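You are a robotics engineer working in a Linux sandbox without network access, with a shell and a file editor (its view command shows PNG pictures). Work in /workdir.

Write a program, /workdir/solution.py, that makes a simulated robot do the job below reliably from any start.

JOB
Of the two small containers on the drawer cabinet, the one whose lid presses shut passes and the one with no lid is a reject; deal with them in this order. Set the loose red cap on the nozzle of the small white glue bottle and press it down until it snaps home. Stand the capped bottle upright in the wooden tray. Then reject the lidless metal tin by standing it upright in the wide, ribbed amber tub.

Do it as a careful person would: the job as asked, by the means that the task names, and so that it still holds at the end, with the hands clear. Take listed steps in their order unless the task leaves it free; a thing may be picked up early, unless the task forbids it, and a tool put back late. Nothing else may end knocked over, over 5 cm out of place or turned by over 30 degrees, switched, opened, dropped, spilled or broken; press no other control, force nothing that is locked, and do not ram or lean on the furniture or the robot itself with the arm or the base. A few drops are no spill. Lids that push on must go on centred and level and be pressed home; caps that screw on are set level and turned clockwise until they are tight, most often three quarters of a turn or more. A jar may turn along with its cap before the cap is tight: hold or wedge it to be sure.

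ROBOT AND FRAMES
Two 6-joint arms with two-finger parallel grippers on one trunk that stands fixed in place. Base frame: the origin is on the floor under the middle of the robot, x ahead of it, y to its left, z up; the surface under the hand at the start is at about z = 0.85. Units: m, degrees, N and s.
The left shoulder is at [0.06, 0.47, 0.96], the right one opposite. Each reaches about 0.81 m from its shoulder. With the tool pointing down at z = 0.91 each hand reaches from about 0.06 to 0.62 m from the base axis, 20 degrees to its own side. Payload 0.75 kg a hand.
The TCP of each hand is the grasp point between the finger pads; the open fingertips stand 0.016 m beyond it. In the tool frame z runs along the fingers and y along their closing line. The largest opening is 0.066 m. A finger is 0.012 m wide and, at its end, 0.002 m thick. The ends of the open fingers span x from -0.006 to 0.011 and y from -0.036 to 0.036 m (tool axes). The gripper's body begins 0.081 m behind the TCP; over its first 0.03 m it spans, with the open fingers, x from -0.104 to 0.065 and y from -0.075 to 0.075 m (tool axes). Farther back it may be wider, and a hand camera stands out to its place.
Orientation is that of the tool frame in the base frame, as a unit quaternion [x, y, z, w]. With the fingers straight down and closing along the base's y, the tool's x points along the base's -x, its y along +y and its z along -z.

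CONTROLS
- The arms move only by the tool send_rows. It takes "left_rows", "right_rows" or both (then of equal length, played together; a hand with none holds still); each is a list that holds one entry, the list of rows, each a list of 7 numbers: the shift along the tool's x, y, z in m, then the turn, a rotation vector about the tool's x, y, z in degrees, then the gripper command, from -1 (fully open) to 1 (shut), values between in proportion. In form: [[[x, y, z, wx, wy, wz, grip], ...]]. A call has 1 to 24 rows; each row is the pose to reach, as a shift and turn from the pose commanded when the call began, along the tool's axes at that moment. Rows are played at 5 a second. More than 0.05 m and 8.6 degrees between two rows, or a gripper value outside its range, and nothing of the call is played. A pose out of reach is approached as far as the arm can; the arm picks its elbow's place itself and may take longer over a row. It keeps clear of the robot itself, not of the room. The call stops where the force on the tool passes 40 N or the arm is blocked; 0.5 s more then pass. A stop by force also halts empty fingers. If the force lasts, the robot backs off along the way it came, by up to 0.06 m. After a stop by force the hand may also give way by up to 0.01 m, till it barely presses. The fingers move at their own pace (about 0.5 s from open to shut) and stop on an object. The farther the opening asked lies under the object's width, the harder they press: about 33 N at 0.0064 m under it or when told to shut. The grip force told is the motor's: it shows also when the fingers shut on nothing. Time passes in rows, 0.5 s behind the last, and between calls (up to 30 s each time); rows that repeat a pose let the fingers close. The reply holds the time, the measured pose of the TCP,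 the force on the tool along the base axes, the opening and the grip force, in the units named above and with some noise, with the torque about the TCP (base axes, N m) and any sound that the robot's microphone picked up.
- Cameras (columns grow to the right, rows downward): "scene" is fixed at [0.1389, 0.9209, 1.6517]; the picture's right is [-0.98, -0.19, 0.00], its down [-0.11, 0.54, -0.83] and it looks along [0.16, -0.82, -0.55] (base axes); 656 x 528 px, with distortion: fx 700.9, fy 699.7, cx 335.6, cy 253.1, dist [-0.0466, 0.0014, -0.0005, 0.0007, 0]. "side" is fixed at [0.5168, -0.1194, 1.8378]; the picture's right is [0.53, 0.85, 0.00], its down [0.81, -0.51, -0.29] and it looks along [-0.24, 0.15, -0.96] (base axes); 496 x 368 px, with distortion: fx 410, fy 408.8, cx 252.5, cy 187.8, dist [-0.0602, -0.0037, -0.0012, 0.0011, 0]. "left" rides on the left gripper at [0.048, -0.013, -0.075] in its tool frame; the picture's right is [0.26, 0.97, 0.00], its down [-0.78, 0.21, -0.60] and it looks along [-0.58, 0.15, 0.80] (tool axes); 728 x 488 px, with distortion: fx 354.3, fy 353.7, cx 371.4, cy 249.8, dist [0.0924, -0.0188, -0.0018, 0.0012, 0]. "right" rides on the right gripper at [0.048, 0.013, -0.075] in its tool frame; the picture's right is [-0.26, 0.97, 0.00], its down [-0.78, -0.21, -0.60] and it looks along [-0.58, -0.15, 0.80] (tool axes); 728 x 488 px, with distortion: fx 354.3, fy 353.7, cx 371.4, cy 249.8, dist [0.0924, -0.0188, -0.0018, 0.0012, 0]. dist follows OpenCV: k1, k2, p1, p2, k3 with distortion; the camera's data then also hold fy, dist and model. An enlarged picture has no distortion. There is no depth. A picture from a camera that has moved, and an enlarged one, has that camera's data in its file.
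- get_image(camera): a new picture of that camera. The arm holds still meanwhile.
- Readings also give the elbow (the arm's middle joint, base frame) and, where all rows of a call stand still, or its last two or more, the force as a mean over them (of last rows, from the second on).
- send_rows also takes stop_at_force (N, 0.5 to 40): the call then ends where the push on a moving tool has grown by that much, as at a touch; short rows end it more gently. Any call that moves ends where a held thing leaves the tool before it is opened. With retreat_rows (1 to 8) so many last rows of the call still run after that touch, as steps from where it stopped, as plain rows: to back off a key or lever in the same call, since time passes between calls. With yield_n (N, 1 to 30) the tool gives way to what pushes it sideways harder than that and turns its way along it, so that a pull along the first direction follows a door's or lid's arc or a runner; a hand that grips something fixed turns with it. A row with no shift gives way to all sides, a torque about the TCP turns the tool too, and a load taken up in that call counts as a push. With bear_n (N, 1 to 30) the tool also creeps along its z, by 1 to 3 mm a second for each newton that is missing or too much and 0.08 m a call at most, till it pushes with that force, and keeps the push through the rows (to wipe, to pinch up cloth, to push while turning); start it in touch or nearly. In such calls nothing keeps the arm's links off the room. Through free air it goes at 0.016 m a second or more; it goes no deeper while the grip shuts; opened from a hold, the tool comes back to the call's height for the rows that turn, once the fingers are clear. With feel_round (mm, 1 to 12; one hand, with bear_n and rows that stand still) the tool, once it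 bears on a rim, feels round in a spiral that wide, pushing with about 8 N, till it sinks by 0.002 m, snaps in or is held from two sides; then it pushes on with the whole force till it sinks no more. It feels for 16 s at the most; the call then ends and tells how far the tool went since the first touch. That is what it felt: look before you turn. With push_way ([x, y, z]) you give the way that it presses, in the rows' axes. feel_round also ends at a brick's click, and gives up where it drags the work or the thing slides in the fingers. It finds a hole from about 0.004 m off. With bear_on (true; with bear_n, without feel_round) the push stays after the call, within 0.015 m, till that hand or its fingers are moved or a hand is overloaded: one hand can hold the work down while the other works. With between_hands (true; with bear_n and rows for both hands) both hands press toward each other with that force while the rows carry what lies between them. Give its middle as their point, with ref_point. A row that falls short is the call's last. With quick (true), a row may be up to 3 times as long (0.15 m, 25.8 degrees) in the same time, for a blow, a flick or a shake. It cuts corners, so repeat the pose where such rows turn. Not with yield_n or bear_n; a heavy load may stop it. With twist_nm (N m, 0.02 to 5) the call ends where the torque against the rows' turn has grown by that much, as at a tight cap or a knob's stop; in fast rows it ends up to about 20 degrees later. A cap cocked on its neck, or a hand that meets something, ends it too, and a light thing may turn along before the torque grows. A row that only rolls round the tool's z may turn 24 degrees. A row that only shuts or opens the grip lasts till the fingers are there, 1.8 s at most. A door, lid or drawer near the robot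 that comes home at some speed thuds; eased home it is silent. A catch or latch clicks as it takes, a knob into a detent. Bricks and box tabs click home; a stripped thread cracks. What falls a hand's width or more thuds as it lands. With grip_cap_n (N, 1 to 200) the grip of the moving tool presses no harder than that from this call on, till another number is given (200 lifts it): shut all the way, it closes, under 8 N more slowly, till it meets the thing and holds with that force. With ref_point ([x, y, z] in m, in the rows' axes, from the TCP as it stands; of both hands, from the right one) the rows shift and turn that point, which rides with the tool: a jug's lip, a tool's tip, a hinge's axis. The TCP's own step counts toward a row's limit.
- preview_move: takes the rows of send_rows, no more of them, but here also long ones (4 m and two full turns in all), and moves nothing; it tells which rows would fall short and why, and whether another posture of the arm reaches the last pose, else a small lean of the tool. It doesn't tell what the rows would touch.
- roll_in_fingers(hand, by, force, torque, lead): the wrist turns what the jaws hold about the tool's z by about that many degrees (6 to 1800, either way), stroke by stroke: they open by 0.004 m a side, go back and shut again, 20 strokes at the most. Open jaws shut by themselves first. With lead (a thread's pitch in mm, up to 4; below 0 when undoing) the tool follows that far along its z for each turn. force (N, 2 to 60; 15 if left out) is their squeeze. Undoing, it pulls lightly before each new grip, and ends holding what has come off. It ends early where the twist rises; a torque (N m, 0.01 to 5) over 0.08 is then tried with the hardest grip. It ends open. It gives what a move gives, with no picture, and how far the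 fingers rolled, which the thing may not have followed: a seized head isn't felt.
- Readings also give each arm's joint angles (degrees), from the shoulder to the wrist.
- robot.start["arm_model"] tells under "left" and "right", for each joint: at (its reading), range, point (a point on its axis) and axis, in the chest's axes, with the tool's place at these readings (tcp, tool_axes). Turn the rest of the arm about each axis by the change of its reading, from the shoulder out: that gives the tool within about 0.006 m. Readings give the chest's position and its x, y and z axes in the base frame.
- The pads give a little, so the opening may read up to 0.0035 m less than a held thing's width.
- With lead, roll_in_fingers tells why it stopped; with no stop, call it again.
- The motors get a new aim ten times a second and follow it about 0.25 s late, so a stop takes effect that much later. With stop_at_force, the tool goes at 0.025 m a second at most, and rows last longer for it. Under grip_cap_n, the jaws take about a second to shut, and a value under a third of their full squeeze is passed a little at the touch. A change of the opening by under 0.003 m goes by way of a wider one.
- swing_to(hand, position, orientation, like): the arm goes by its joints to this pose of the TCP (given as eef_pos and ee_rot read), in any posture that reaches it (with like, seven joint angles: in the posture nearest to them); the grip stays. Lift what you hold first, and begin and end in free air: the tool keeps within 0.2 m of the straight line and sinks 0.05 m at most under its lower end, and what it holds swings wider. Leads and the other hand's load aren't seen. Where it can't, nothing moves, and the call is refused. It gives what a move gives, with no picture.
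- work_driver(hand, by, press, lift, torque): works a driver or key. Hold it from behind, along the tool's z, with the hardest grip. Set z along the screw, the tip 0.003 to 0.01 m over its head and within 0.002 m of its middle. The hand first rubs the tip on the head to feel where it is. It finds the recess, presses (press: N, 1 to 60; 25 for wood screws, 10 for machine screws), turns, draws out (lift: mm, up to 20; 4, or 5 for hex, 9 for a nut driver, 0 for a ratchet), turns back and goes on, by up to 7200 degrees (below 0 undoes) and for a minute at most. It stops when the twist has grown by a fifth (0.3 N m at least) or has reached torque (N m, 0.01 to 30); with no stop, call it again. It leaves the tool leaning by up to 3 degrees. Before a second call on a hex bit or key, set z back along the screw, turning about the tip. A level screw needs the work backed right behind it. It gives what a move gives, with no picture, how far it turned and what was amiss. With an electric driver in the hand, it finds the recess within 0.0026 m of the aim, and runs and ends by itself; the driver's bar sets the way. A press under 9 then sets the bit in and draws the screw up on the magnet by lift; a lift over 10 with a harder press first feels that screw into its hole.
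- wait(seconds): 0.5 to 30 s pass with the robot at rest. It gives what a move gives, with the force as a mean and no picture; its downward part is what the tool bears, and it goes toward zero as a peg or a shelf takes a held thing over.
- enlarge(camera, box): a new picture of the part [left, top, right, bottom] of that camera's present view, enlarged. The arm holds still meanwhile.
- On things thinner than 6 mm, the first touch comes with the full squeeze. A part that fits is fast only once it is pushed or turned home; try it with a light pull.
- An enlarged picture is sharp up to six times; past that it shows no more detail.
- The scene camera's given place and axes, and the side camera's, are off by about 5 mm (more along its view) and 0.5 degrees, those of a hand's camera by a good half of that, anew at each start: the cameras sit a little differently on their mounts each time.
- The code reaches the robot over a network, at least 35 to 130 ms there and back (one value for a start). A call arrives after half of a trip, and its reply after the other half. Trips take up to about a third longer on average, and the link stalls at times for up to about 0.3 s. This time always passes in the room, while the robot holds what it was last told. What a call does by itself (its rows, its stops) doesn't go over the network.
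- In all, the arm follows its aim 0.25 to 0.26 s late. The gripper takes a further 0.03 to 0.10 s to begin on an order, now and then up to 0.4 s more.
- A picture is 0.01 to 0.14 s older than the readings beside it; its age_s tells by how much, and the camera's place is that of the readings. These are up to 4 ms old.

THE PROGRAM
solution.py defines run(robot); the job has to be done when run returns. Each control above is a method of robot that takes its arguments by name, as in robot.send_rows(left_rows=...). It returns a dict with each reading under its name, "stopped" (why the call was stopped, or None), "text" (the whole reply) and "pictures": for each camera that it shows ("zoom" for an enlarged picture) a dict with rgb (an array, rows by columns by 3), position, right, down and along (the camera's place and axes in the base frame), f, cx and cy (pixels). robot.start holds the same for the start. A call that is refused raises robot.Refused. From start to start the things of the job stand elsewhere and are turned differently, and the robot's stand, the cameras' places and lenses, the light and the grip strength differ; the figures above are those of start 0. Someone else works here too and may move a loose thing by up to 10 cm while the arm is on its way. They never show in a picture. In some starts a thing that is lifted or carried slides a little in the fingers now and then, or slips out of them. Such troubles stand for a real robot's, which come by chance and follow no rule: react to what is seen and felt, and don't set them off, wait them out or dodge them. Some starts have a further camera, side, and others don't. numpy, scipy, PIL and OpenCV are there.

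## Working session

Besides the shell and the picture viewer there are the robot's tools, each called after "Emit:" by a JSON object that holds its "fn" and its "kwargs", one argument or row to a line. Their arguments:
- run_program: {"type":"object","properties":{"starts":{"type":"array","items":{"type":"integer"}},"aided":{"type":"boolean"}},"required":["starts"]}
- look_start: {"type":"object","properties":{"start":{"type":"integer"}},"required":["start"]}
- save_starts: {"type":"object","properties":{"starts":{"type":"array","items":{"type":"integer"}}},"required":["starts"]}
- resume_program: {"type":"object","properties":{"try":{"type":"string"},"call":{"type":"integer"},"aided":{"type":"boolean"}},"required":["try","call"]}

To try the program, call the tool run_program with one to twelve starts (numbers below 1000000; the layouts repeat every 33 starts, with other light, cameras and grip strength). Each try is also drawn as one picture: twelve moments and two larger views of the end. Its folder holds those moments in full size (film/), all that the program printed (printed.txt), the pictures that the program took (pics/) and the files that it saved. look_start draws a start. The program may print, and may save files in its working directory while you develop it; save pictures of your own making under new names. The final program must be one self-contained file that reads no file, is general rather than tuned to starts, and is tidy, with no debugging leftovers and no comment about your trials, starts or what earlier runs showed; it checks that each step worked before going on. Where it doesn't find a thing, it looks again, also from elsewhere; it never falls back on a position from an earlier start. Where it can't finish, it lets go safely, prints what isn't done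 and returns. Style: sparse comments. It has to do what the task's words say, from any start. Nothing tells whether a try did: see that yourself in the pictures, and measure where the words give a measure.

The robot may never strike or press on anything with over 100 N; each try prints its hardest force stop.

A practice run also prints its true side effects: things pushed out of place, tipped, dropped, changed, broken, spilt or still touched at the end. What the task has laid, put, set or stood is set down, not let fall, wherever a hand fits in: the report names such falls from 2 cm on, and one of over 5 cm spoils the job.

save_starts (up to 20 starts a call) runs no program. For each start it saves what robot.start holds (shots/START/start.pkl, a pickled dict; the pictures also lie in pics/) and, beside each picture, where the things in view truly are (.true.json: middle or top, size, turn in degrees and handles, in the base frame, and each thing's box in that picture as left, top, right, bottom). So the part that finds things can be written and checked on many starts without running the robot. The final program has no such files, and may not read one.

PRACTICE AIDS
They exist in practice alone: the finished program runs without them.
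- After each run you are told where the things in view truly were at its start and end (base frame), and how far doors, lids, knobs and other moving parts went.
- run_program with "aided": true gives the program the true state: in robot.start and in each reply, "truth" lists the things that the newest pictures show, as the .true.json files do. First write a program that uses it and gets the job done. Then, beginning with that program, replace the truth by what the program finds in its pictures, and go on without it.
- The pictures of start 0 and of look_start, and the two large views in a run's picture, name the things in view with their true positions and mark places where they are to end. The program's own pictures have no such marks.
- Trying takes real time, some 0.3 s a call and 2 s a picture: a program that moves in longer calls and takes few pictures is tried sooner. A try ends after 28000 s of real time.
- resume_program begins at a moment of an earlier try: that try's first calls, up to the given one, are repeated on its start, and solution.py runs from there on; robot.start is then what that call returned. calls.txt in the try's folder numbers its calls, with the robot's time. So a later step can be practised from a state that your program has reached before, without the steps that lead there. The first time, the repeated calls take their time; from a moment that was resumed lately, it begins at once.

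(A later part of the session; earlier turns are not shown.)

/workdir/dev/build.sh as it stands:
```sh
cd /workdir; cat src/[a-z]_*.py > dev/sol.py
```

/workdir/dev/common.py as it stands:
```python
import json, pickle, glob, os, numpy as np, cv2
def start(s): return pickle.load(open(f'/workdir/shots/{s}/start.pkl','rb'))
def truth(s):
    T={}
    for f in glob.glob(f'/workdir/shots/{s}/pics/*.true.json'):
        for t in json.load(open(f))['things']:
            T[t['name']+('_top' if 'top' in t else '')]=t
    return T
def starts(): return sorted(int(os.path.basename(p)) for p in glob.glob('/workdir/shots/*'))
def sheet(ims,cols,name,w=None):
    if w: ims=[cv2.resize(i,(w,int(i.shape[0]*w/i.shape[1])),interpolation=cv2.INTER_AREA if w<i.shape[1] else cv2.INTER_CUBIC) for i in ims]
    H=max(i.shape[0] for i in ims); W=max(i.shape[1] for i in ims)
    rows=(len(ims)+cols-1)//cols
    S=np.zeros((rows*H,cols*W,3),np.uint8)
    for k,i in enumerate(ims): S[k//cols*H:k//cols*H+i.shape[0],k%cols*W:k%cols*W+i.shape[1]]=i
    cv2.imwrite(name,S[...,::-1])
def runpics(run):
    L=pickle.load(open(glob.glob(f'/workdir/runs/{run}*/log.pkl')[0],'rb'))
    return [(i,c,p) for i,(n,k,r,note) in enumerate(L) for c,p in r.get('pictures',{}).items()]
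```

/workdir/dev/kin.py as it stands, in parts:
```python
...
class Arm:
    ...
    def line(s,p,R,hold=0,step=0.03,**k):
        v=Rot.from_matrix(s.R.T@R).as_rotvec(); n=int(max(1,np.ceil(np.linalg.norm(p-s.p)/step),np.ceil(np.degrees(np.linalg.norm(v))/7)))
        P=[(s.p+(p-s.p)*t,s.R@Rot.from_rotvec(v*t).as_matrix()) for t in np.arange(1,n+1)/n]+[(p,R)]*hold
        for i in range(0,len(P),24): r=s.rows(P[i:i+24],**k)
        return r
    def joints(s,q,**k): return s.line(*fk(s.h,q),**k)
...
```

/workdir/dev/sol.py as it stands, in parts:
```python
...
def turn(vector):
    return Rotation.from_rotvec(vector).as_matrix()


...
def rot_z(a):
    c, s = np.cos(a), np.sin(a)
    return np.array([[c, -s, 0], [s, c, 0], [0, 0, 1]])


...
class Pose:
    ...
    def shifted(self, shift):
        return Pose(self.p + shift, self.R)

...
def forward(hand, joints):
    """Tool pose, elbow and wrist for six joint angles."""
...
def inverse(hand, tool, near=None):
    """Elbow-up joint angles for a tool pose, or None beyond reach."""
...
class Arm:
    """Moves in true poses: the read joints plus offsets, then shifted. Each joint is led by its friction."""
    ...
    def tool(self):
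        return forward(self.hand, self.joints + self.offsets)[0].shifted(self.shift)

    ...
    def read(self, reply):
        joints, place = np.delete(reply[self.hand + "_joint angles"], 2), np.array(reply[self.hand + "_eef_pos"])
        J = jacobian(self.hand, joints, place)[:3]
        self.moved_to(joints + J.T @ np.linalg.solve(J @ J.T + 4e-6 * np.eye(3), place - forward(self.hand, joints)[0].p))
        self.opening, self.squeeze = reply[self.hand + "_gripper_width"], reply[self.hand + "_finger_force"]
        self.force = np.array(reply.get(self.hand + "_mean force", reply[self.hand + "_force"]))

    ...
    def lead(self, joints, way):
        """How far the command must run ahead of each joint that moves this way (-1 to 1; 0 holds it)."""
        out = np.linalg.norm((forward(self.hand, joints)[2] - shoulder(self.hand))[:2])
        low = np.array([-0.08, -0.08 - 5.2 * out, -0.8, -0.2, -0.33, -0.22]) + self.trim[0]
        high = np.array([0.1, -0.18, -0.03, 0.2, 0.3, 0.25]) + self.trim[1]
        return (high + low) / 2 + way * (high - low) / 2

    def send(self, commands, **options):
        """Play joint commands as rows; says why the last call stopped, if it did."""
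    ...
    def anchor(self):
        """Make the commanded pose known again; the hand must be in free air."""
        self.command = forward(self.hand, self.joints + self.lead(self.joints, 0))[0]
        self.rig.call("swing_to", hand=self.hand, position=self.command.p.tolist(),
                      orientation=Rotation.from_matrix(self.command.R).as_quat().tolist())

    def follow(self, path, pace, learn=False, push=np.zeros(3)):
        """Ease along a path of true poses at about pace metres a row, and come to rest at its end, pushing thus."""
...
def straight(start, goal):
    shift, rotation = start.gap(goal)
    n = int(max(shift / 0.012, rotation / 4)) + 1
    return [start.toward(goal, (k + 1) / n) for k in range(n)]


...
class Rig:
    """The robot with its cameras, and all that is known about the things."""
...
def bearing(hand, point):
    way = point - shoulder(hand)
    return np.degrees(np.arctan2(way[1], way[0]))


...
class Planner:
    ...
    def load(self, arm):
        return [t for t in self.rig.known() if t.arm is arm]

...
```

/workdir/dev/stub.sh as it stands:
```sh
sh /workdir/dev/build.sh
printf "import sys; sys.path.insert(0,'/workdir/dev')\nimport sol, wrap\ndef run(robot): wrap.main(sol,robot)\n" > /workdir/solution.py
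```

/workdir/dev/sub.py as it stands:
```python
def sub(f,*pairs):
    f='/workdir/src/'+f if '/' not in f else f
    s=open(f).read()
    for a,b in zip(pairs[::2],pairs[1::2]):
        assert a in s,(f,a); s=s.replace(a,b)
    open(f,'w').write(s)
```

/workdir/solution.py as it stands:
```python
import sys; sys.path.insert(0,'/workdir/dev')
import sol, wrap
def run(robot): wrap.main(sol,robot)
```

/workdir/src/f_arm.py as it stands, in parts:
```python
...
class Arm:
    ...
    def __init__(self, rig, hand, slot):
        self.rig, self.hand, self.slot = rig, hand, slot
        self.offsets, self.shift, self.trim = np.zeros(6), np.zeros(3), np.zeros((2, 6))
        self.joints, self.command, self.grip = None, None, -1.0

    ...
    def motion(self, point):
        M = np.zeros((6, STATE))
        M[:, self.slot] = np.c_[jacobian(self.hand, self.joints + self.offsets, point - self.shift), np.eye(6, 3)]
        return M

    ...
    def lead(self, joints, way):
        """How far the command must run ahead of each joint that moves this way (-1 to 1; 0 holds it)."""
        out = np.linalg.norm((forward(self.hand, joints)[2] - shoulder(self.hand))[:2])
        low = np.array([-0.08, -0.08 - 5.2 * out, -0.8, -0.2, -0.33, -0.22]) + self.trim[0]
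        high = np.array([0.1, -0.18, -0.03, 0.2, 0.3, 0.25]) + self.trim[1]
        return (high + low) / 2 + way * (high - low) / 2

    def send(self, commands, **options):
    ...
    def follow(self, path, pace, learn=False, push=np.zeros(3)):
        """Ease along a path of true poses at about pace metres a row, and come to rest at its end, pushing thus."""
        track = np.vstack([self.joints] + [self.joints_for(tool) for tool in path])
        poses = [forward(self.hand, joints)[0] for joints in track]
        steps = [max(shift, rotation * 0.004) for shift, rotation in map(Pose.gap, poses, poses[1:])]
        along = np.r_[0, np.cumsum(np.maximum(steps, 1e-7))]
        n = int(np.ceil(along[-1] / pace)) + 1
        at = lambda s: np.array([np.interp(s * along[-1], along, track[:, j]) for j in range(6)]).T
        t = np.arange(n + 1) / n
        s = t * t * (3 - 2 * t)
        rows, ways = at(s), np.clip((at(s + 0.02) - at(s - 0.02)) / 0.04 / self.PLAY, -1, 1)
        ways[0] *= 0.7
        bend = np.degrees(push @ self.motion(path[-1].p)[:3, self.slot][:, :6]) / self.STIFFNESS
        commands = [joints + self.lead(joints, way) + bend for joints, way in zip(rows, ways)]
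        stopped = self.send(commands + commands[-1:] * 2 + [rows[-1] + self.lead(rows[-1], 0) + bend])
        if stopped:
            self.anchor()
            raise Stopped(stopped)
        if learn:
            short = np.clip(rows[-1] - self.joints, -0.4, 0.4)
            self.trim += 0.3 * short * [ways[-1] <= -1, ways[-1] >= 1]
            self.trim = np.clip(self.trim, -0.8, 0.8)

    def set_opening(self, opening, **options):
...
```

```bash
cd /workdir/dev && export OMP_NUM_THREADS=1 && cat t_mv.py | head -30; cat > t_j.py <<'E'
"""t_j.py RUN hand from to: commanded minus measured joints for each call"""
from viz import *; import sys
def track(run,h):
    L=pickle.load(open(sorted(glob.glob(f'/workdir/runs/{run}*/log.pkl'),key=len)[0],'rb')); cmd=None; out=[]
    class F: 
        class filter:
            loosen=staticmethod(lambda *a:None)
    arm=Arm(F,h,slice(0,9)); arm.read(L[0][2])
    for i,(n,k,o,_) in enumerate(L):
        if n=='swing_to' and k['hand']==h: cmd=Pose(k['position'],Rotation.from_quat(k['orientation']).as_matrix()); arm.read(o)
        if n=='send_rows' and h+'_rows' in k:
            before=arm.joints.copy(); rows=k[h+'_rows'][0]; C=[cmd*Pose(r[:3],turn(np.radians(r[3:6]))) for r in rows]; cmd=C[-1]; arm.read(o)
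            Q=[inverse(h,c,arm.joints) for c in C]
            if o['stopped'] or any(q is None for q in Q): continue
            out.append((i,before,np.array(Q),arm.joints.copy(),o))
    return out
if __name__=='__main__':
  np.set_printoptions(precision=2,suppress=True,formatter={'float':lambda x:f'{x:5.2f}'})
  for i,b,Q,a,o in track(sys.argv[1],sys.argv[2]):
    if int(sys.argv[3])<=i<=int(sys.argv[4]): print(i,len(Q),'moved',a-b,'lead',Q[max(-2,-len(Q))]-a,'hold',Q[-1]-a)
  print(a)
E
python t_j.py 016_start12 right 19 110
```

```text
from viz import *; import sys
D=pickle.load(open(sorted(glob.glob('../runs/*/D.pkl'))[-1],'rb'))
for tilt in (15,40):
    d=[x for x in D if x['tilt']==tilt]; G=lambda k: np.array([x[k] for x in d])
    step=G('tgt')-G('before'); way=np.sign(step); mode=G('mode')
    print('tilt',tilt,G('tgt').mean(0))
    for j in range(6):
        print(' joint',j)
        for w in (-1,1):
            k=way[:,j]==w; o=np.argsort(np.abs(step[k,j]))
            print('   step',np.abs(step[k,j])[o][::2]); print('   err ',((G('w')-G('tgt'))[k,j]*w)[o][::2], 'modes',[round(float(((G('w')-G('tgt'))[k&(mode==m),j]*w).mean()),2) for m in range(3)],'relax %.2f wait %.2f'%(((G('b')-G('a'))[k&(mode>0),j]*w).mean(),((G('w')-G('b'))[k,j]*w).mean()))
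    tip=np.array([Pose(*x['fit'][:2])([0,0,.1]) for x in d]); print('apparent tip sd',tip.std(0)*1e3,'support',np.mean([x['fit'][2] for x in d]))
    A=np.c_[way,np.ones(len(d))]; c=np.linalg.lstsq(A,tip*1e3,rcond=None)[0]; print(c[:6].T,(A@c-tip*1e3).std(0))
    print('pic-w',(G('pic')-G('w')).std(0))
print()
for tilt in (15,40):
    d=[x for x in D if x['tilt']==tilt]; G=lambda k: np.array([x[k] for x in d])
    way=np.sign(G('tgt')-G('before')); e=G('pic')-G('tgt')
    for j in range(6):
        for w in (-1,1): k=way[:,j]==w; e[k,j]-=e[k,j].mean()
    q=G('tgt').mean(0); J=jacobian('right',q,forward('right',q)[0].p); c=e@J.T*np.r_[[1e3]*3,[57.3]*3]
    print(e.std(0)); print(np.corrcoef(e.T)); print(c.std(0)); print(np.corrcoef(c.T)); print('lag1',[np.corrcoef(c[1:,i],c[:-1,i])[0,1].round(2) for i in range(6)])
    print(c[:14])
19 10 moved [ 0.02 -0.65 -9.89  0.51 11.28 -1.50] lead [ 0.02 -2.34 -1.13  0.10  0.42 -0.08] hold [ 0.02 -2.20 -0.77 -0.08  0.06  0.15]
20 15 moved [-0.58 -27.36 32.69  8.30 -7.78 -31.90] lead [-0.03 -2.36  0.17  0.05  0.13  0.20] hold [ 0.07 -1.34 -0.19 -0.15 -0.24  0.43]
28 11 moved [ 0.00  0.50  4.63  0.40 -5.38 -0.50] lead [ 0.08  0.07 -0.15  0.18 -0.23 -0.07] hold [ 0.06 -0.95 -0.51  0.00  0.14  0.17]
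29 6 moved [-0.01  0.42 -0.17  0.10  0.34 -0.00] lead [ 0.13 -0.25 -0.50 -0.10  0.09  0.26] hold [ 0.07 -1.32 -0.36 -0.10 -0.18  0.19]
34 9 moved [-0.00  0.51  0.84  0.10 -2.28 -0.20] lead [ 0.03 -0.14  0.73 -0.12 -0.38  0.26] hold [ 0.10 -1.20  0.38 -0.13 -0.05  0.32]
35 11 moved [ 0.01 -0.77 -4.30 -0.20  5.23  0.20] lead [-0.01 -2.45 -0.60  0.08  0.07  0.10] hold [-0.01 -1.39 -0.25  0.12 -0.26  0.02]
40 6 moved [ 0.02 -0.47 -1.01 -0.09  2.48  0.50] lead [ 0.19 -2.36 -0.83 -0.16  0.11  0.39] hold [ 0.08 -1.30 -0.48 -0.05 -0.22  0.17]
48 11 moved [-0.07  0.65  4.33  0.21 -5.50 -0.30] lead [ 0.09 -0.16  0.13 -0.10 -0.55  0.15] hold [ 0.12 -1.22 -0.22 -0.14 -0.22  0.27]
49 6 moved [ 0.02 -0.02  0.19 -0.13 -0.09 -0.00] lead [ 0.20 -0.85 -0.00 -0.09 -0.44  0.37] hold [ 0.10 -1.19 -0.39 -0.01 -0.15  0.27]
50 6 moved [ 0.10 -0.04  0.01  0.00 -0.08  0.00] lead [ 0.13 -0.61 -0.33 -0.02 -0.22  0.37] hold [ 0.01 -1.15 -0.39 -0.02 -0.08  0.27]
55 9 moved [ 0.02  0.45  1.06  0.01 -2.25  0.10] lead [-0.10  0.07  0.54  0.15 -0.43  0.07] hold [ 0.02 -1.00  0.15  0.07 -0.07  0.09]
56 11 moved [ 0.06 -0.67 -4.37 -0.12  5.41  0.20] lead [-0.04 -2.56 -0.52  0.01 -0.11  0.07] hold [-0.04 -1.50 -0.13  0.04 -0.47  0.00]
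61 6 moved [-0.03 -0.37 -1.34  0.03  2.00  0.00] lead [-0.08 -2.36 -0.68  0.05  0.44  0.20] hold [-0.02 -1.30 -0.29  0.04  0.08  0.15]
69 11 moved [-0.04  0.64  4.60  0.18 -5.22 -0.30] lead [-0.12 -0.17  0.06  0.02 -0.46  0.15] hold [-0.01 -1.23 -0.33 -0.08 -0.10  0.26]
74 6 moved [ 0.01 -0.04  0.11 -0.20  0.02  0.30] lead [-0.14 -1.62 -0.22  0.14 -0.32 -0.02] hold [-0.02 -1.07 -0.62  0.15 -0.04 -0.05]
75 6 moved [-0.01  0.42 -0.56  0.20  0.32  0.00] lead [-0.05 -0.42 -0.46  0.03 -0.33 -0.09] hold [-0.02 -1.49 -0.09 -0.04 -0.36 -0.05]
76 6 moved [ 0.00 -0.07  0.05 -0.10 -0.05 -0.00] lead [-0.05 -2.48  0.22  0.03 -0.68 -0.09] hold [-0.02 -1.45 -0.09  0.05 -0.32 -0.05]
81 6 moved [-0.06 -0.02 -0.01  0.12 -0.30 -0.10] lead [-0.08 -2.57  0.46  0.08 -0.57 -0.09] hold [ 0.04 -1.52  0.10  0.01 -0.17  0.04]
82 6 moved [-0.00 -0.16  0.16 -0.00  0.07 -0.00] lead [ 0.09 -2.47  0.42  0.01 -0.36  0.04] hold [ 0.05 -1.38  0.00  0.01 -0.25  0.04]
83 6 moved [ 0.03 -0.03  0.07 -0.13 -0.15  0.00] lead [ 0.06 -1.77  0.44  0.14 -0.33  0.04] hold [ 0.02 -1.36 -0.02  0.13 -0.10  0.04]
84 6 moved [-0.00  0.01  0.21 -0.00  0.20 -0.00] lead [ 0.03 -1.51  0.29  0.20 -0.27  0.04] hold [ 0.02 -1.37 -0.20  0.14 -0.30  0.04]
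85 6 moved [ 0.03 -0.04 -0.01  0.11 -0.19 -0.10] lead [ 0.00 -1.58 -0.18  0.09 -0.42  0.14] hold [-0.01 -1.33 -0.19  0.02 -0.10  0.14]
90 6 moved [-0.04 -0.04 -0.01 -0.18  0.11 -0.10] lead [-0.12 -2.31  0.17  0.16 -0.19  0.17] hold [ 0.00 -1.21 -0.33  0.20 -0.11  0.21]
91 6 moved [ 0.04  0.04 -0.08  0.18 -0.21  0.00] lead [-0.05 -0.16 -0.60  0.12  0.10  0.28] hold [-0.04 -1.24 -0.27  0.02  0.10  0.21]
92 6 moved [-0.03  0.02 -0.01 -0.01  0.48  0.10] lead [-0.08 -0.41 -0.37  0.04 -0.03  0.18] hold [-0.02 -1.24 -0.25  0.03 -0.39  0.11]
93 6 moved [-0.03 -0.01 -0.21  0.03  0.10 -0.10] lead [-0.02 -0.60 -0.13  0.02 -0.90  0.24] hold [ 0.01 -1.24 -0.05  0.00 -0.49  0.21]
94 6 moved [-0.00  0.00  0.04  0.10 -0.07 -0.00] lead [ 0.02 -0.55  0.37 -0.09 -0.94  0.28] hold [ 0.01 -1.24 -0.09 -0.10 -0.47  0.21]
99 6 moved [ 0.07 -0.01  0.08 -0.21 -0.51  0.20] lead [-0.16 -2.14  0.23  0.18 -0.46  0.03] hold [-0.04 -1.18 -0.25  0.15  0.05  0.01]
100 6 moved [-0.02  0.16  0.00  0.19  0.52  0.00] lead [-0.11 -0.25 -0.31  0.04  0.05  0.00] hold [-0.04 -1.34 -0.25 -0.04 -0.43  0.01]
101 6 moved [ 0.01 -0.00 -0.03 -0.10 -0.46 -0.00] lead [-0.10 -1.57 -0.29  0.04 -0.44  0.00] hold [-0.05 -1.34 -0.22  0.06 -0.00  0.01]
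102 6 moved [ 0.00 -0.03  0.03  0.00  0.13  0.00] lead [-0.11 -1.50 -0.24  0.08  0.25  0.00] hold [-0.05 -1.31 -0.25  0.05 -0.11  0.01]
107 9 moved [-0.10  0.38  1.12  0.20 -2.48 -0.40] lead [-0.08 -0.06  0.83 -0.03 -0.31  0.17] hold [ 0.05 -1.15  0.36 -0.08  0.09  0.32]
108 11 moved [-0.00 -0.77 -4.03 -0.20  5.26  0.20] lead [ 0.01 -2.57 -0.73  0.06 -0.04  0.13] hold [ 0.01 -1.49 -0.26  0.11 -0.44  0.04]
[77.19 -27.02 109.39 -10.41 90.81 43.20]
```

```bash
cd /workdir/dev && export OMP_NUM_THREADS=1 && cat exp3.py; python t_mv.py 2>&1 | head -72 | cut -c1-220
```

```text
from exp1 import *
def run(robot):
    robot=wrap.Log(robot); wrap.install(S)
    try:
        rig=Rig(robot); pl=Planner(rig); survey(rig)
        arm,put=to_cap(rig,pl); cam=rig.cameras['right']; L=rig.arms['left']
        def over(h):
            b=rig.bottle.pose; t=Pose(put.p,put.R); c=t*rig.cap.local
            t=t.turned(align(c.axis,UP),c.p); return t.shifted(b([0,0,.102+h])-c.p)
        pl.travel(arm,over(.03)); rig.look(cam)
        pl.travel(L,watching('left',rig.bottle.pose([0,0,.08]),35,.26)); rig.look(rig.cameras['left'])
        both=lambda: np.array(close(rig.cap)+close(rig.bottle))
        def look():
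            rig.look(cam,[rig.cap],np.array(close(rig.cap,.001)))
            for c in ('right','left'):
                rig.look(rig.cameras[c],[rig.bottle,rig.cap] if c=='left' else [rig.bottle],both()); print('rel',c,rig.bottle.pose.inv()(rig.cap.pose.p)*1e3,np.degrees(rig.cap.pose.axis),'true',(np.array(robot.true('cap')['centre'])-robot.true('bottle')['centre'])*1e3+[0,0,40],robot.true('cap')['tilt'])
        for h in (.012,.004):
            arm.settle(over(h),.0007); print('  settled',h,(arm.tool.p-over(h).p)*1e3); look()
        rig.view(rig.cameras['left'],np.array(close(rig.cap))); rig.view(rig.cameras['scene'],both())
    finally: robot.save()
tilt 15 [50.63 17.22 77.55  3.21 69.98  1.69]
 joint 0
   step [0.04 0.1  0.17 0.28 0.3  0.34 0.4  0.51]
   err  [ 0.1   0.2   0.09  0.2   0.07  0.12  0.02 -0.07] modes [0.05, 0.12, 0.05] relax 0.02 wait 0.00
   step [0.   0.06 0.15 0.25 0.27 0.33 0.41 0.44 0.51 0.62]
   err  [ 0.04 -0.03  0.11  0.04 -0.13  0.07 -0.01 -0.03  0.05 -0.1 ] modes [0.01, -0.01, -0.05] relax -0.01 wait 0.00
 joint 1
   step [0.04 0.11 0.15 0.23 0.36 0.44 0.49 0.61 0.76 0.92]
   err  [0.32 0.15 0.17 0.28 0.31 0.16 0.31 0.25 0.3  0.08] modes [0.16, 0.26, 0.17] relax 0.02 wait 0.02
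   step [0.06 0.15 0.25 0.33 0.54 0.6  0.75 0.8 ]
   err  [ 0.12  0.15 -0.06 -0.02  0.17 -0.1   0.04  0.09] modes [0.02, 0.02, 0.06] relax 0.00 wait -0.03
 joint 2
   step [0.15 0.56 0.75 0.85 0.9  0.99]
   err  [ 0.31  0.04  0.34  0.3  -0.03  0.25] modes [0.2, 0.08, 0.3] relax -0.01 wait -0.04
   step [0.03 0.16 0.3  0.4  0.55 0.68 0.79 0.87 1.06 1.11 1.35 1.65]
   err  [-0.11  0.12 -0.06  0.03 -0.18  0.01 -0.09  0.04 -0.22  0.03 -0.11  0.01] modes [-0.07, -0.04, -0.01] relax 0.01 wait -0.04
 joint 3
   step [0.13 0.18 0.26 0.29 0.34 0.49 0.57 0.77 1.01 1.4 ]
   err  [ 0.28  0.29  0.18 -0.02  0.24 -0.12  0.23  0.02  0.19 -0.15] modes [0.19, 0.18, 0.1] relax -0.05 wait -0.01
   step [0.08 0.17 0.23 0.38 0.57 0.72 0.97 1.28 1.5 ]
   err  [ 0.15  0.1   0.02 -0.05  0.2  -0.17  0.03 -0.05 -0.14] modes [0.1, 0.1, -0.01] relax -0.08 wait -0.00
 joint 4
   step [0.14 0.2  0.3  0.4  0.46 0.5  0.54 0.66 0.98 1.32]
   err  [ 0.05 -0.01  0.17  0.17  0.24 -0.01 -0.18 -0.25 -0.12  0.08] modes [0.03, 0.08, 0.06] relax -0.17 wait -0.04
   step [0.02 0.06 0.11 0.17 0.23 0.26 0.58 1.19 1.5 ]
   err  [0.13 0.13 0.08 0.36 0.35 0.14 0.14 0.26 0.17] modes [0.11, 0.16, 0.18] relax -0.15 wait -0.03
 joint 5
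   step [0.03 0.18 0.43 0.68 0.75 1.24 1.48 1.87]
   err  [0.06 0.06 0.31 0.35 0.18 0.07 0.19 0.36] modes [0.02, 0.28, 0.19] relax -0.02 wait -0.01
   step [0.07 0.16 0.19 0.3  0.55 0.61 0.83 1.18 1.33 1.46]
   err  [-0.16 -0.05  0.1  -0.11 -0.    0.16 -0.08  0.1  -0.14  0.25] modes [-0.04, -0.04, 0.08] relax -0.09 wait -0.01
apparent tip sd [0.28 0.16 0.35] support 0.8443127375269522
[[-0.03 -0.06 -0.16 -0.08 -0.11 -0.03]
 [-0.02 -0.03 -0.07  0.01  0.   -0.03]
 [ 0.17  0.03  0.07  0.04  0.08  0.07]] [0.2  0.13 0.29]
pic-w [0.02 0.03 0.04 0.03 0.04 0.05]
tilt 40 [ 49.98   3.59 105.37   3.39  30.32   0.17]
 joint 0
   step [0.   0.12 0.14 0.19 0.22 0.28 0.32 0.49]
   err  [ 0.03 -0.01  0.02  0.12  0.18 -0.02  0.07  0.18] modes [0.09, 0.06, 0.09] relax -0.00 wait -0.01
   step [0.03 0.06 0.07 0.18 0.25 0.3  0.34 0.41 0.59 0.64]
   err  [ 0.    0.05  0.06  0.   -0.12 -0.06  0.02 -0.06 -0.07  0.  ] modes [-0.02, 0.01, -0.02] relax -0.02 wait -0.01
 joint 1
   step [0.03 0.08 0.09 0.23 0.38 0.45 0.5  0.54 0.61]
   err  [0.15 0.22 0.24 0.05 0.1  0.24 0.17 0.03 0.18] modes [0.08, 0.16, 0.12] relax 0.01 wait 0.02
   step [0.04 0.11 0.14 0.17 0.29 0.38 0.39 0.52 0.58]
   err  [-0.03  0.09 -0.04  0.01 -0.14 -0.15 -0.06 -0.12  0.02] modes [-0.01, -0.14, -0.04] relax -0.00 wait -0.02
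 joint 2
   step [0.09 0.17 0.24 0.28 0.37 0.56 0.87]
   err  [0.4  0.12 0.21 0.18 0.28 0.07 0.19] modes [0.22, 0.4, 0.19] relax 0.03 wait -0.04
   step [0.01 0.05 0.08 0.15 0.28 0.57 0.64 0.82 0.84 1.02 1.33 1.7 ]
   err  [-0.    0.06  0.02 -0.08  0.02 -0.03  0.    0.03  0.32 -0.12  0.02 -0.32] modes [-0.08, 0.04, -0.03] relax -0.01 wait -0.03
 joint 3
   step [0.03 0.17 0.25 0.33 0.52 0.55 0.69 1.01 1.43 1.64]
   err  [-0.02  0.23 -0.16  0.44 -0.4  -0.01 -0.03 -0.32  0.09  0.46] modes [0.04, 0.1, -0.08] relax -0.20 wait -0.01
   step [0.19 0.29 0.43 0.56 0.73 0.81 0.94 1.11 1.36]
   err  [-0.35  0.42  0.51 -0.25  0.58  0.09  0.61 -0.35 -0.38] modes [0.05, 0.04, 0.11] relax -0.06 wait -0.03
 joint 4
   step [0.05 0.17 0.27 0.3  0.49 0.63 0.69 0.79 0.81 1.  ]
   err  [-0.03 -0.11 -0.04  0.47 -0.32 -0.07 -0.16 -0.2   0.09  0.02] modes [-0.13, 0.13, -0.05] relax -0.12 wait 0.01
   step [0.03 0.12 0.18 0.24 0.44 0.48 0.67 0.88]
   err  [-0.01  0.03  0.29 -0.    0.27  0.09  0.38  0.3 ] modes [0.26, 0.21, 0.14] relax -0.13 wait -0.05
 joint 5
   step [0.1  0.19 0.32 0.39 0.6  0.64 0.73 0.78 0.83 0.95]
   err  [ 0.38 -0.25  0.5  -0.16 -0.15  0.67  0.66  0.24  0.3   0.55] modes [0.3, 0.09, 0.22] relax 0.00 wait -0.01
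   step [0.09 0.18 0.26 0.61 0.87 1.07 1.3  1.66]
   err  [ 0.47 -0.64 -0.12 -0.02  0.43 -0.57 -0.05  0.25] modes [0.23, -0.05, -0.26] relax -0.11 wait 0.01
apparent tip sd [0.3  0.31 0.33] support 0.9933494059126607
[[-0.02  0.03 -0.05 -0.02 -0.    0.09]
 [-0.05 -0.01  0.04 -0.07  0.02  0.06]
 [ 0.08 -0.07 -0.04  0.04 -0.   -0.01]] [0.28 0.29 0.31]
pic-w [0.02 0.03 0.03 0.04 0.04 0.05]
```

```bash
cd /workdir/dev && export OMP_NUM_THREADS=1 && cat > t_j2.py <<'E'
from t_j import *
import matplotlib
E
python -c "import matplotlib" ; cat > t_j2.py <<'E'
from t_j import *
runs=[os.path.basename(p) for p in sorted(glob.glob('/workdir/runs/01[56]*'))]
W,H=300,220; ims=[]
for j in (1,2,4):
  for run in runs[:6] if False else [r for r in runs if r.split('start')[1] in ('6','0','12','13','10','9')]:
    im=np.full((H,W,3),255,np.uint8); span=(3,1.3,0,1)[[1,2,3,4].index(j)]; mid=-1.3 if j==1 else 0
    Y=lambda v:int(H/2-(v-mid)/span*H/2*(1.4 if j==1 else 1))
    for g in np.arange(-3,2,.5): cv2.line(im,(0,Y(g)),(W,Y(g)),(225,225,225) if g else (120,120,120))
    for h,col in (('right',(220,0,0)),('left',(0,0,220))):
        for i,b,Q,a,o in track(run,h):
            if len(Q)<5 or np.abs(Q[-2]-Q[-3]).max()>1e-3: continue
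            d=a[j]-b[j]; x=np.arcsinh(d/.3)*28+W/2
            cv2.circle(im,(int(x),Y(Q[-2][j]-a[j])),2,col,-1)
    for t in (-10,-1,0,1,10): x=int(np.arcsinh(t/.3)*28+W/2); cv2.line(im,(x,0),(x,H),(200,200,200))
    cv2.putText(im,f'{run} j{j}',(3,12),0,.45,(0,0,0)); ims.append(im)
sheet(ims,6,'/workdir/v/j.png')
E
python t_j2.py
```

```text
Traceback (most recent call last):
  File "<string>", line 1, in <module>
    import matplotlib
ModuleNotFoundError: No module named 'matplotlib'
```

View /workdir/v/j.png

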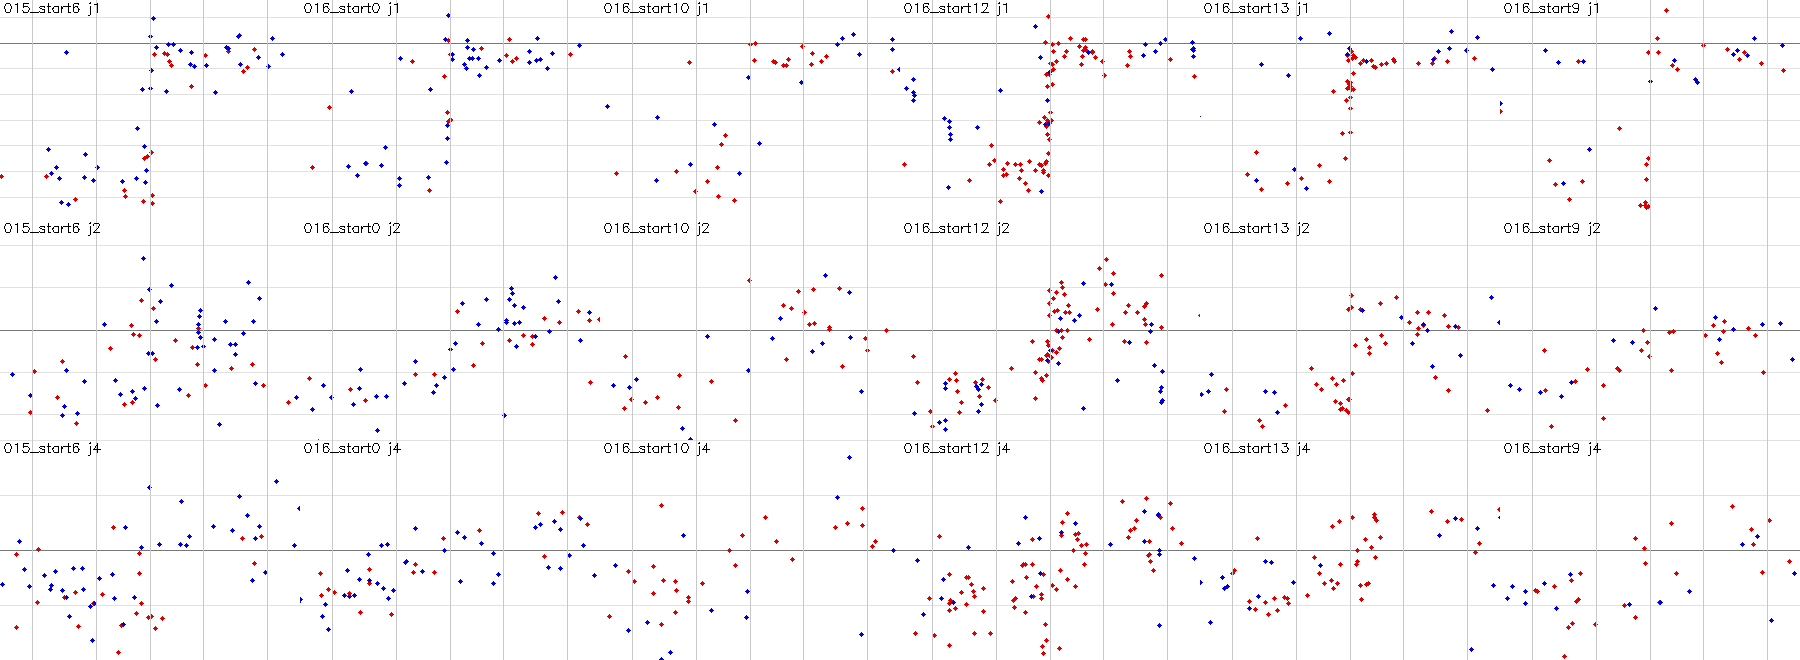

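```bash
cd /workdir/dev && cat > exp4.py <<'E'
import numpy as np, pickle, sol as S
from sol import *
def run(robot):
    rig=Rig(robot); arm=rig.arms['right']; arm.anchor(); D=[]
    q0=np.array([77.2,-30,105,-10.4,93,43.2]); q1=np.array([50,25,70,5,55,0.])
    for q in (q0,q1):
        arm.follow(straight(arm.tool,forward('right',q)[0]),.02)
        for j,step,n in ((4,.1,16),(2,.1,16),(0,.04,12),(1,.2,16)):
            base=arm.joints+arm.lead(arm.joints,0)
            for k in list(range(n))+list(range(n,-n,-1))+list(range(-n,1)):
                c=base.copy(); c[j]+=k*step; arm.send([c]); D.append((j,c,arm.joints.copy(),arm.tool.p))
    pickle.dump(D,open('E4.pkl','wb'))
E
printf "import sys; sys.path.insert(0,'/workdir/dev')\nfrom exp4 import run\n" > /workdir/solution.py
```

```text
(no output)
```

Emit:
{"fn": "run_program", "kwargs": {
  "starts": [12]
}}

```text
start 12: the program ran to its end; ended at 388 s after 492 calls; force stops 0; side effects: none; picture: runs/017_start12/film.png
truly, at the start (base frame, m): labelled thin-glue bottle middle [0.324, -0.072, 0.902], turned -36.0 degrees; wooden tray top [0.524, -0.24, 0.858], turned 88.0 degrees; swab tin middle [0.303, 0.131, 0.9], turned 15.0 degrees; wax tub top [0.545, 0.007, 0.862], turned 179.0 degrees; nozzle cap middle [0.404, 0.0, 0.862], turned 90.0 degrees; amber glue tub middle [0.545, 0.007, 0.907], turned 179.0 degrees; wooden tray middle [0.524, -0.24, 0.875], turned 90.0 degrees; lid middle [0.48, 0.42, 1.033], turned -100.0 degrees; top abrasives cabinet drawer middle [0.471, -0.08, 0.719], slid to 0.0 (shut 0.0, open 0.385); wood-glue bottle middle [0.48, 0.42, 0.944], turned -100.0 degrees
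truly, at the end (base frame, m): labelled thin-glue bottle middle [0.324, -0.072, 0.902], turned -36.0 degrees; wooden tray top [0.524, -0.24, 0.858], turned 88.0 degrees; swab tin middle [0.303, 0.131, 0.9], turned 15.0 degrees; wax tub top [0.545, 0.007, 0.862], turned 179.0 degrees; nozzle cap middle [0.404, 0.0, 0.862], turned 90.0 degrees; amber glue tub middle [0.545, 0.007, 0.907], turned 179.0 degrees; wooden tray middle [0.524, -0.24, 0.875], turned 90.0 degrees; top abrasives cabinet drawer middle [0.471, -0.08, 0.719], slid to 0.0 (shut 0.0, open 0.385); lid middle [0.48, 0.42, 1.033], turned -100.0 degrees; wood-glue bottle middle [0.48, 0.42, 0.944], turned -100.0 degrees
truly, parts that move: top abrasives cabinet drawer slides from 0 (shut) to 385 (open) mm: 0 at the start, 0 to 0 on the way, 0 at the end; second abrasives cabinet drawer slides from 0 (shut) to 385 (open) mm: 0 at the start, 0 to 0 on the way, 0 at the end
```

```bash
cd /workdir/dev && sh stub.sh && export OMP_NUM_THREADS=1 && cat > t_e4.py <<'E'
from viz import *
D=pickle.load(open(glob.glob('/workdir/runs/017*/E4.pkl')[0],'rb')); ims=[]; i=0
for q in range(2):
    for j,n in ((4,16),(2,16),(0,12),(1,16)):
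        d=D[i:i+4*n+1]; i+=4*n+1
        C=np.array([x[1] for x in d]); A=np.array([x[2] for x in d]); P=np.array([x[3] for x in d])
        c=C[:,j]-C[0,j]; a=A[:,j]-A[0,j]; s=150/np.abs(c).max(); im=np.full((330,400,3),255,np.uint8)
        for g in np.arange(-4,4,.5): cv2.line(im,(0,int(165-g*s)),(400,int(165-g*s)),(225,225,225)); cv2.line(im,(int(200+g*s),0),(int(200+g*s),330),(225,225,225))
        pts=np.c_[200+c*s,165-a*s].astype(int); cv2.polylines(im,[pts],False,(0,0,200),1,cv2.LINE_AA)
        for p in pts: cv2.circle(im,tuple(p),2,(200,0,0),-1)
        cv2.putText(im,f'j{j}',(3,14),0,.5,(0,0,0)); ims.append(im)
        print(j,'others range',np.ptp(A,axis=0),'steps',np.diff(a)[np.abs(np.diff(a))>.06])
sheet(ims,4,'/workdir/v/j.png')
E
python t_e4.py
```

```text
4 others range [0.88 0.23 0.23 0.43 2.91 0.8 ] steps [ 0.06  0.38  0.42  0.09  0.41 -0.29 -0.43 -0.07 -0.4  -0.4  -0.09 -0.37 -0.53 -0.06 -0.09  0.14  0.08  0.66  0.46]
2 others range [0.49 0.26 2.49 0.34 0.34 0.3 ] steps [ 0.09  0.09  0.26  0.41  0.07 -0.12 -0.1  -0.11 -0.12 -0.09 -0.13 -0.08 -0.23 -0.1  -0.27 -0.18 -0.07 -0.09 -0.07 -0.09  0.07  0.35]
0 others range [0.58 0.1  0.42 0.14 0.32 0.4 ] steps [ 0.15 -0.1  -0.2  -0.12  0.1   0.18]
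1 others range [0.42 5.02 0.12 0.4  0.54 0.5 ] steps [ 0.09  0.24  0.19  0.19  0.1   0.5   0.19  0.16  0.43  0.11 -0.14 -0.24 -0.49 -0.43 -0.06 -0.34 -0.14 -0.14 -0.43 -0.14 -0.22 -0.27 -0.24 -0.6  -0.3  -0.1  -0.32 -0.15 -0.06  0.12  0.16  0.14  0.12
  0.32  0.1   0.09  0.43  0.07  0.41]
4 others range [0.09 0.17 0.51 0.41 3.21 0.3 ] steps [ 0.22  0.06  0.86 -0.07  0.58  0.2  -0.38 -0.09 -0.32 -0.72 -0.41 -0.49 -0.24 -0.5  -0.09  0.64  0.56  0.08]
2 others range [0.24 0.16 2.41 0.42 0.87 0.3 ] steps [ 0.19  0.17  0.17  0.3   0.19 -0.21 -0.07 -0.34 -0.24 -0.39 -0.1  -0.07 -0.06 -0.18 -0.11 -0.07 -0.2  -0.08  0.06  0.2   0.27  0.07]
0 others range [0.69 0.05 0.44 0.41 0.38 0.7 ] steps [ 0.14  0.07 -0.06 -0.06 -0.13 -0.08  0.07  0.08  0.13]
1 others range [0.1  4.08 1.22 0.33 1.2  0.1 ] steps [ 0.42  0.42  0.15  0.07  0.44  0.15  0.07 -0.07 -0.3  -0.27 -0.19 -0.44 -0.28 -0.12 -0.67 -0.39 -0.26 -0.09 -0.21 -0.16 -0.19 -0.1   0.07  0.13  0.06  0.18]
```

View /workdir/v/j.png

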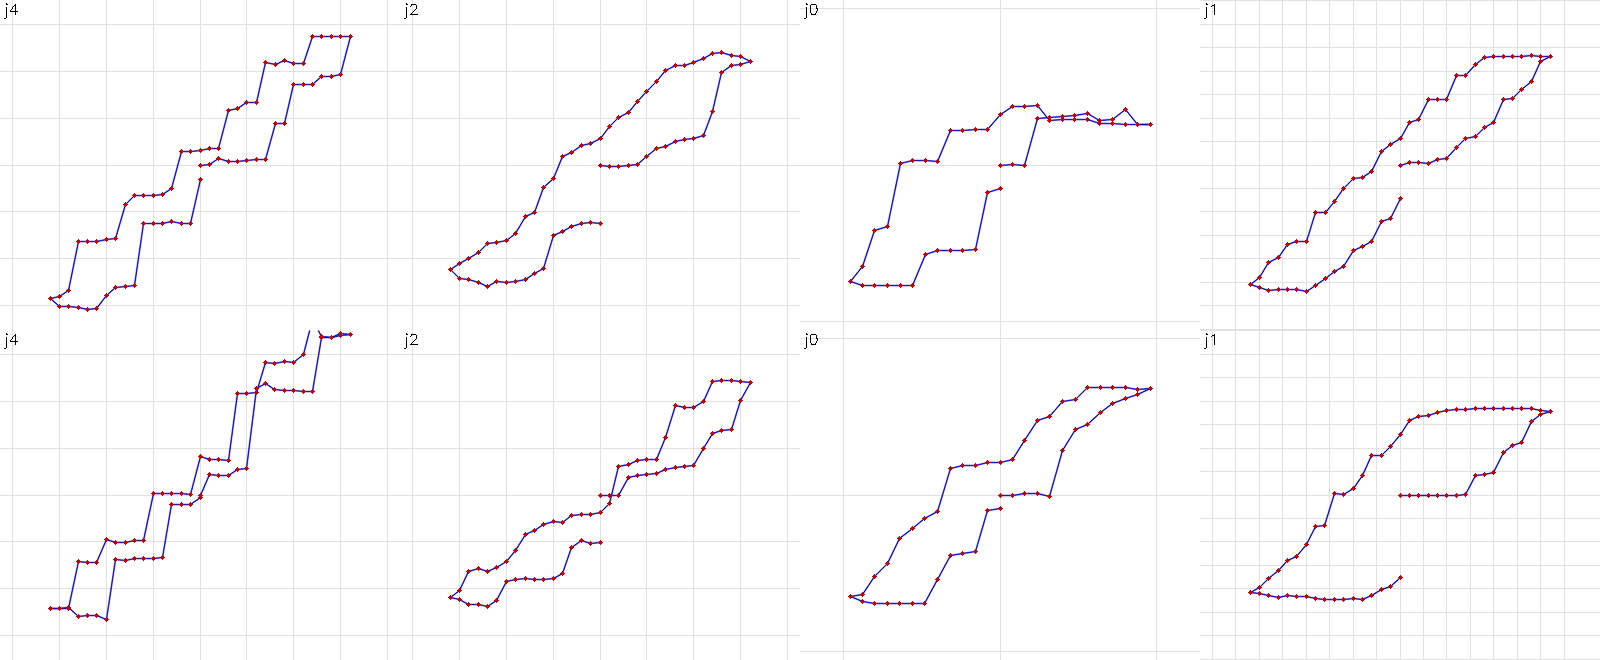

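```bash
cd /workdir/dev && export OMP_NUM_THREADS=1 && cat > t_e5.py <<'E'
from viz import *
D=pickle.load(open(glob.glob('/workdir/runs/017*/E4.pkl')[0],'rb'))
C=np.array([x[1] for x in D]); A=np.array([x[2] for x in D]); ims=[]
for j in range(6):
    im=np.full((150,1500,3),255,np.uint8); s=30 if j==1 else 60; e=A[:,j]-C[:,j]-(1.3 if j==1 else 0)
    for g in np.arange(-4,4,.5): cv2.line(im,(0,int(75-g*s)),(1500,int(75-g*s)),(225,225,225) if g else (99,99,99))
    for k in np.cumsum([65,65,49,65]*2): cv2.line(im,(int(k*3),0),(int(k*3),150),(0,160,0))
    cv2.polylines(im,[np.c_[np.arange(len(e))*3,75-e*s].astype(int)],False,(0,0,200),1,cv2.LINE_AA); cv2.putText(im,f'j{j}',(3,14),0,.5,(0,0,0)); ims.append(im)
sheet(ims,1,'/workdir/v/j.png')
E
python t_e5.py
```

```text
(no output)
```

View /workdir/v/j.png

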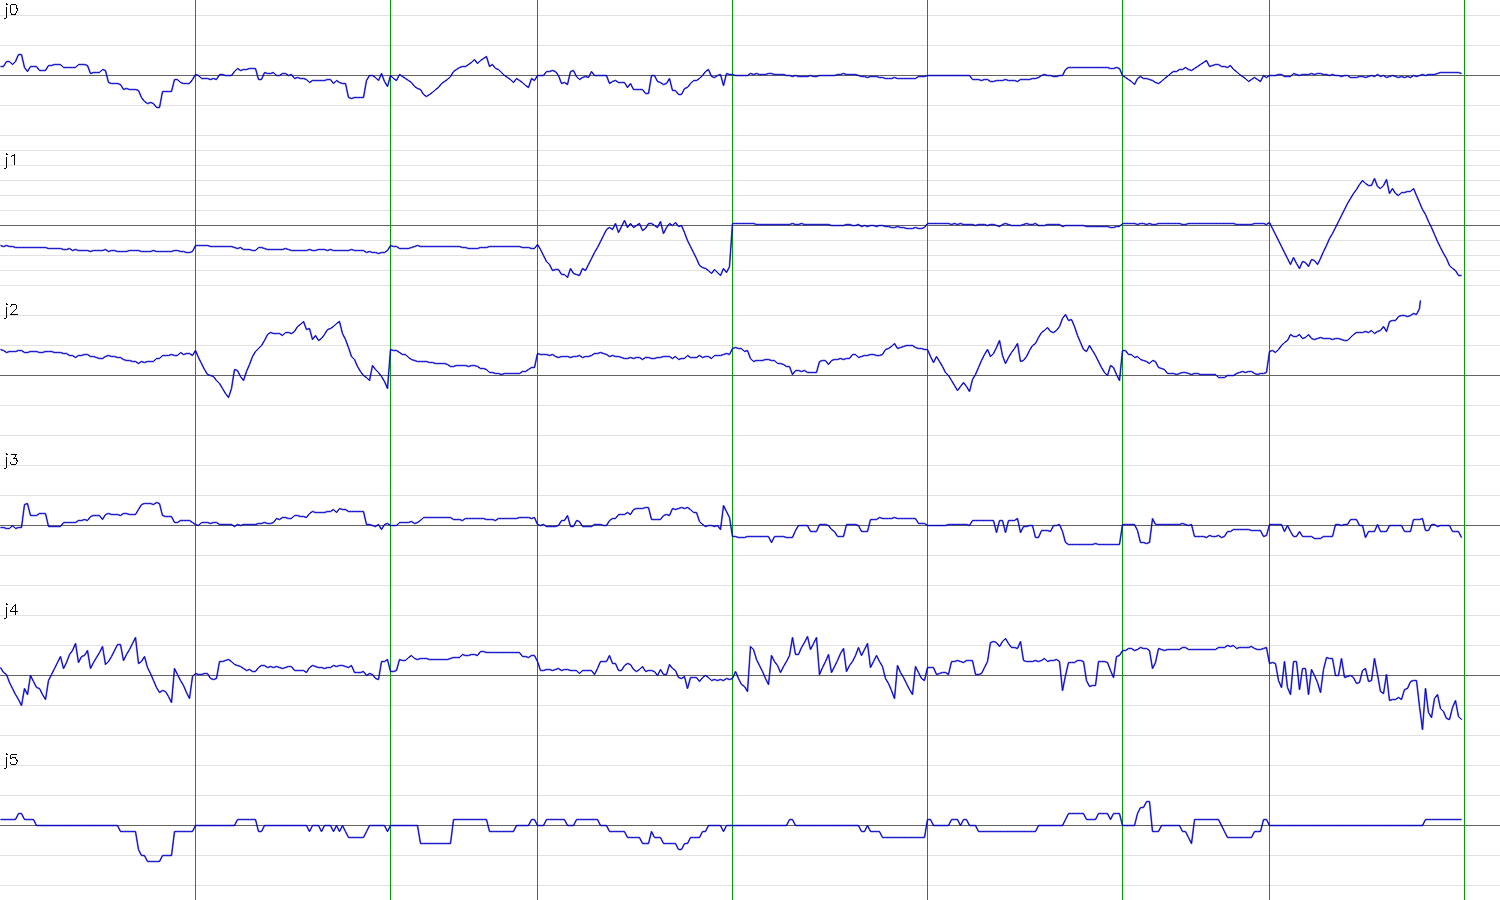

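```bash
cd /workdir/dev && cat replay.py sub.py && cat > /tmp/e.py <<'E'
import sys; sys.path.insert(0,'/workdir/dev')
from sub import sub
sub('f_arm.py',
'''np.zeros(6), np.zeros(3), np.zeros((2, 6))
''','''np.zeros(6), np.zeros(3), np.zeros((2, 6))
''',
'''        low = np.array([-0.08, -0.08 - 5.2 * out, -0.8, -0.2, -0.33, -0.22]) + self.trim[0]
        high = np.array([0.1, -0.18, -0.03, 0.2, 0.3, 0.25]) + self.trim[1]
        return (high + low) / 2 + way * (high - low) / 2
''','''        low = np.array([-0.08, -0.08 - 5.2 * out, -0.78, -0.2, -0.38, -0.22])
        high = np.array([0.1, -0.18, 0.02, 0.2, 0.25, 0.25])
        return (high + low) / 2 + self.trim[0] + way * ((high - low) / 2 + self.trim[1])
''',
'''            self.trim += 0.3 * short * [ways[-1] <= -1, ways[-1] >= 1]
            self.trim = np.clip(self.trim, -0.8, 0.8)
''','''            self.trim = np.clip(self.trim + [0.45 * short, 0.12 * short * ways[-1]], [[-0.9], [-0.06]], [[0.9], [0.3]])

    def nudge(self, point, shift, learn=True):
        """Shift a point that rides with the tool a little, by the three big joints alone, which do it most finely."""
        R = rot_z(np.radians(bearing(self.hand, point)))
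        shift = R @ np.where(np.abs(shift @ R) > [0.0004, 0.0004, 0.0015], shift @ R, 0)
        step = np.r_[np.linalg.solve(self.motion(point)[:3, self.slot][:, :3], shift), 0, 0, 0]
        self.follow([forward(self.hand, self.joints + self.offsets + step)[0].shifted(self.shift)], 0.004, learn)
''')
E
cat sub.py; python /tmp/e.py
```

```text
"""replay logged runs through the present code and collect views with fits"""
from viz import *; import wrap,sys,os,copy
class End(Exception): pass
class Fake:
    class Refused(Exception): pass
    def __init__(s,L): s.L=L; s.i=0; s.start=L[0][2]
    def __getattr__(s,n):
        def f(**k):
            s.i+=1
            if s.i>=len(s.L) or s.L[s.i][0]!=n: raise End()
            return s.L[s.i][2]
        return f
if __name__=='__main__':
    out=[]
    for run in sys.argv[2:]:
        L=getlog(run); r=Fake(L)
        def trace(rig,view,camera,thing,fit):
            if fit.pull is not None and fit.support>.5: out.append(dict(run=run,i=r.i,cam=camera.name,name=thing.shape.name,capped=thing.shape is CAPPED,held=bool(thing.arm),pose=fit.pose,exp=thing.pose if thing.local else None,vpose=view.pose,open=cv2.imencode('.png',view.open)[1],needs=view.needs,others=[(s.name,p) for s,p in rig.others(thing)],f=view.f,sup=fit.support,seen=fit.seen))
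        sol.Rig.trace=trace
        try: sol.run(r)
        except End: pass
        print(run,r.i,len(L),len(out))
    pickle.dump(out,open(sys.argv[1],'wb'))
def sub(f,*pairs):
    f='/workdir/src/'+f if '/' not in f else f
    s=open(f).read()
    for a,b in zip(pairs[::2],pairs[1::2]):
        assert a in s,(f,a); s=s.replace(a,b)
    open(f,'w').write(s)
def sub(f,*pairs):
    f='/workdir/src/'+f if '/' not in f else f
    s=open(f).read()
    for a,b in zip(pairs[::2],pairs[1::2]):
        assert a in s,(f,a); s=s.replace(a,b)
    open(f,'w').write(s)
```

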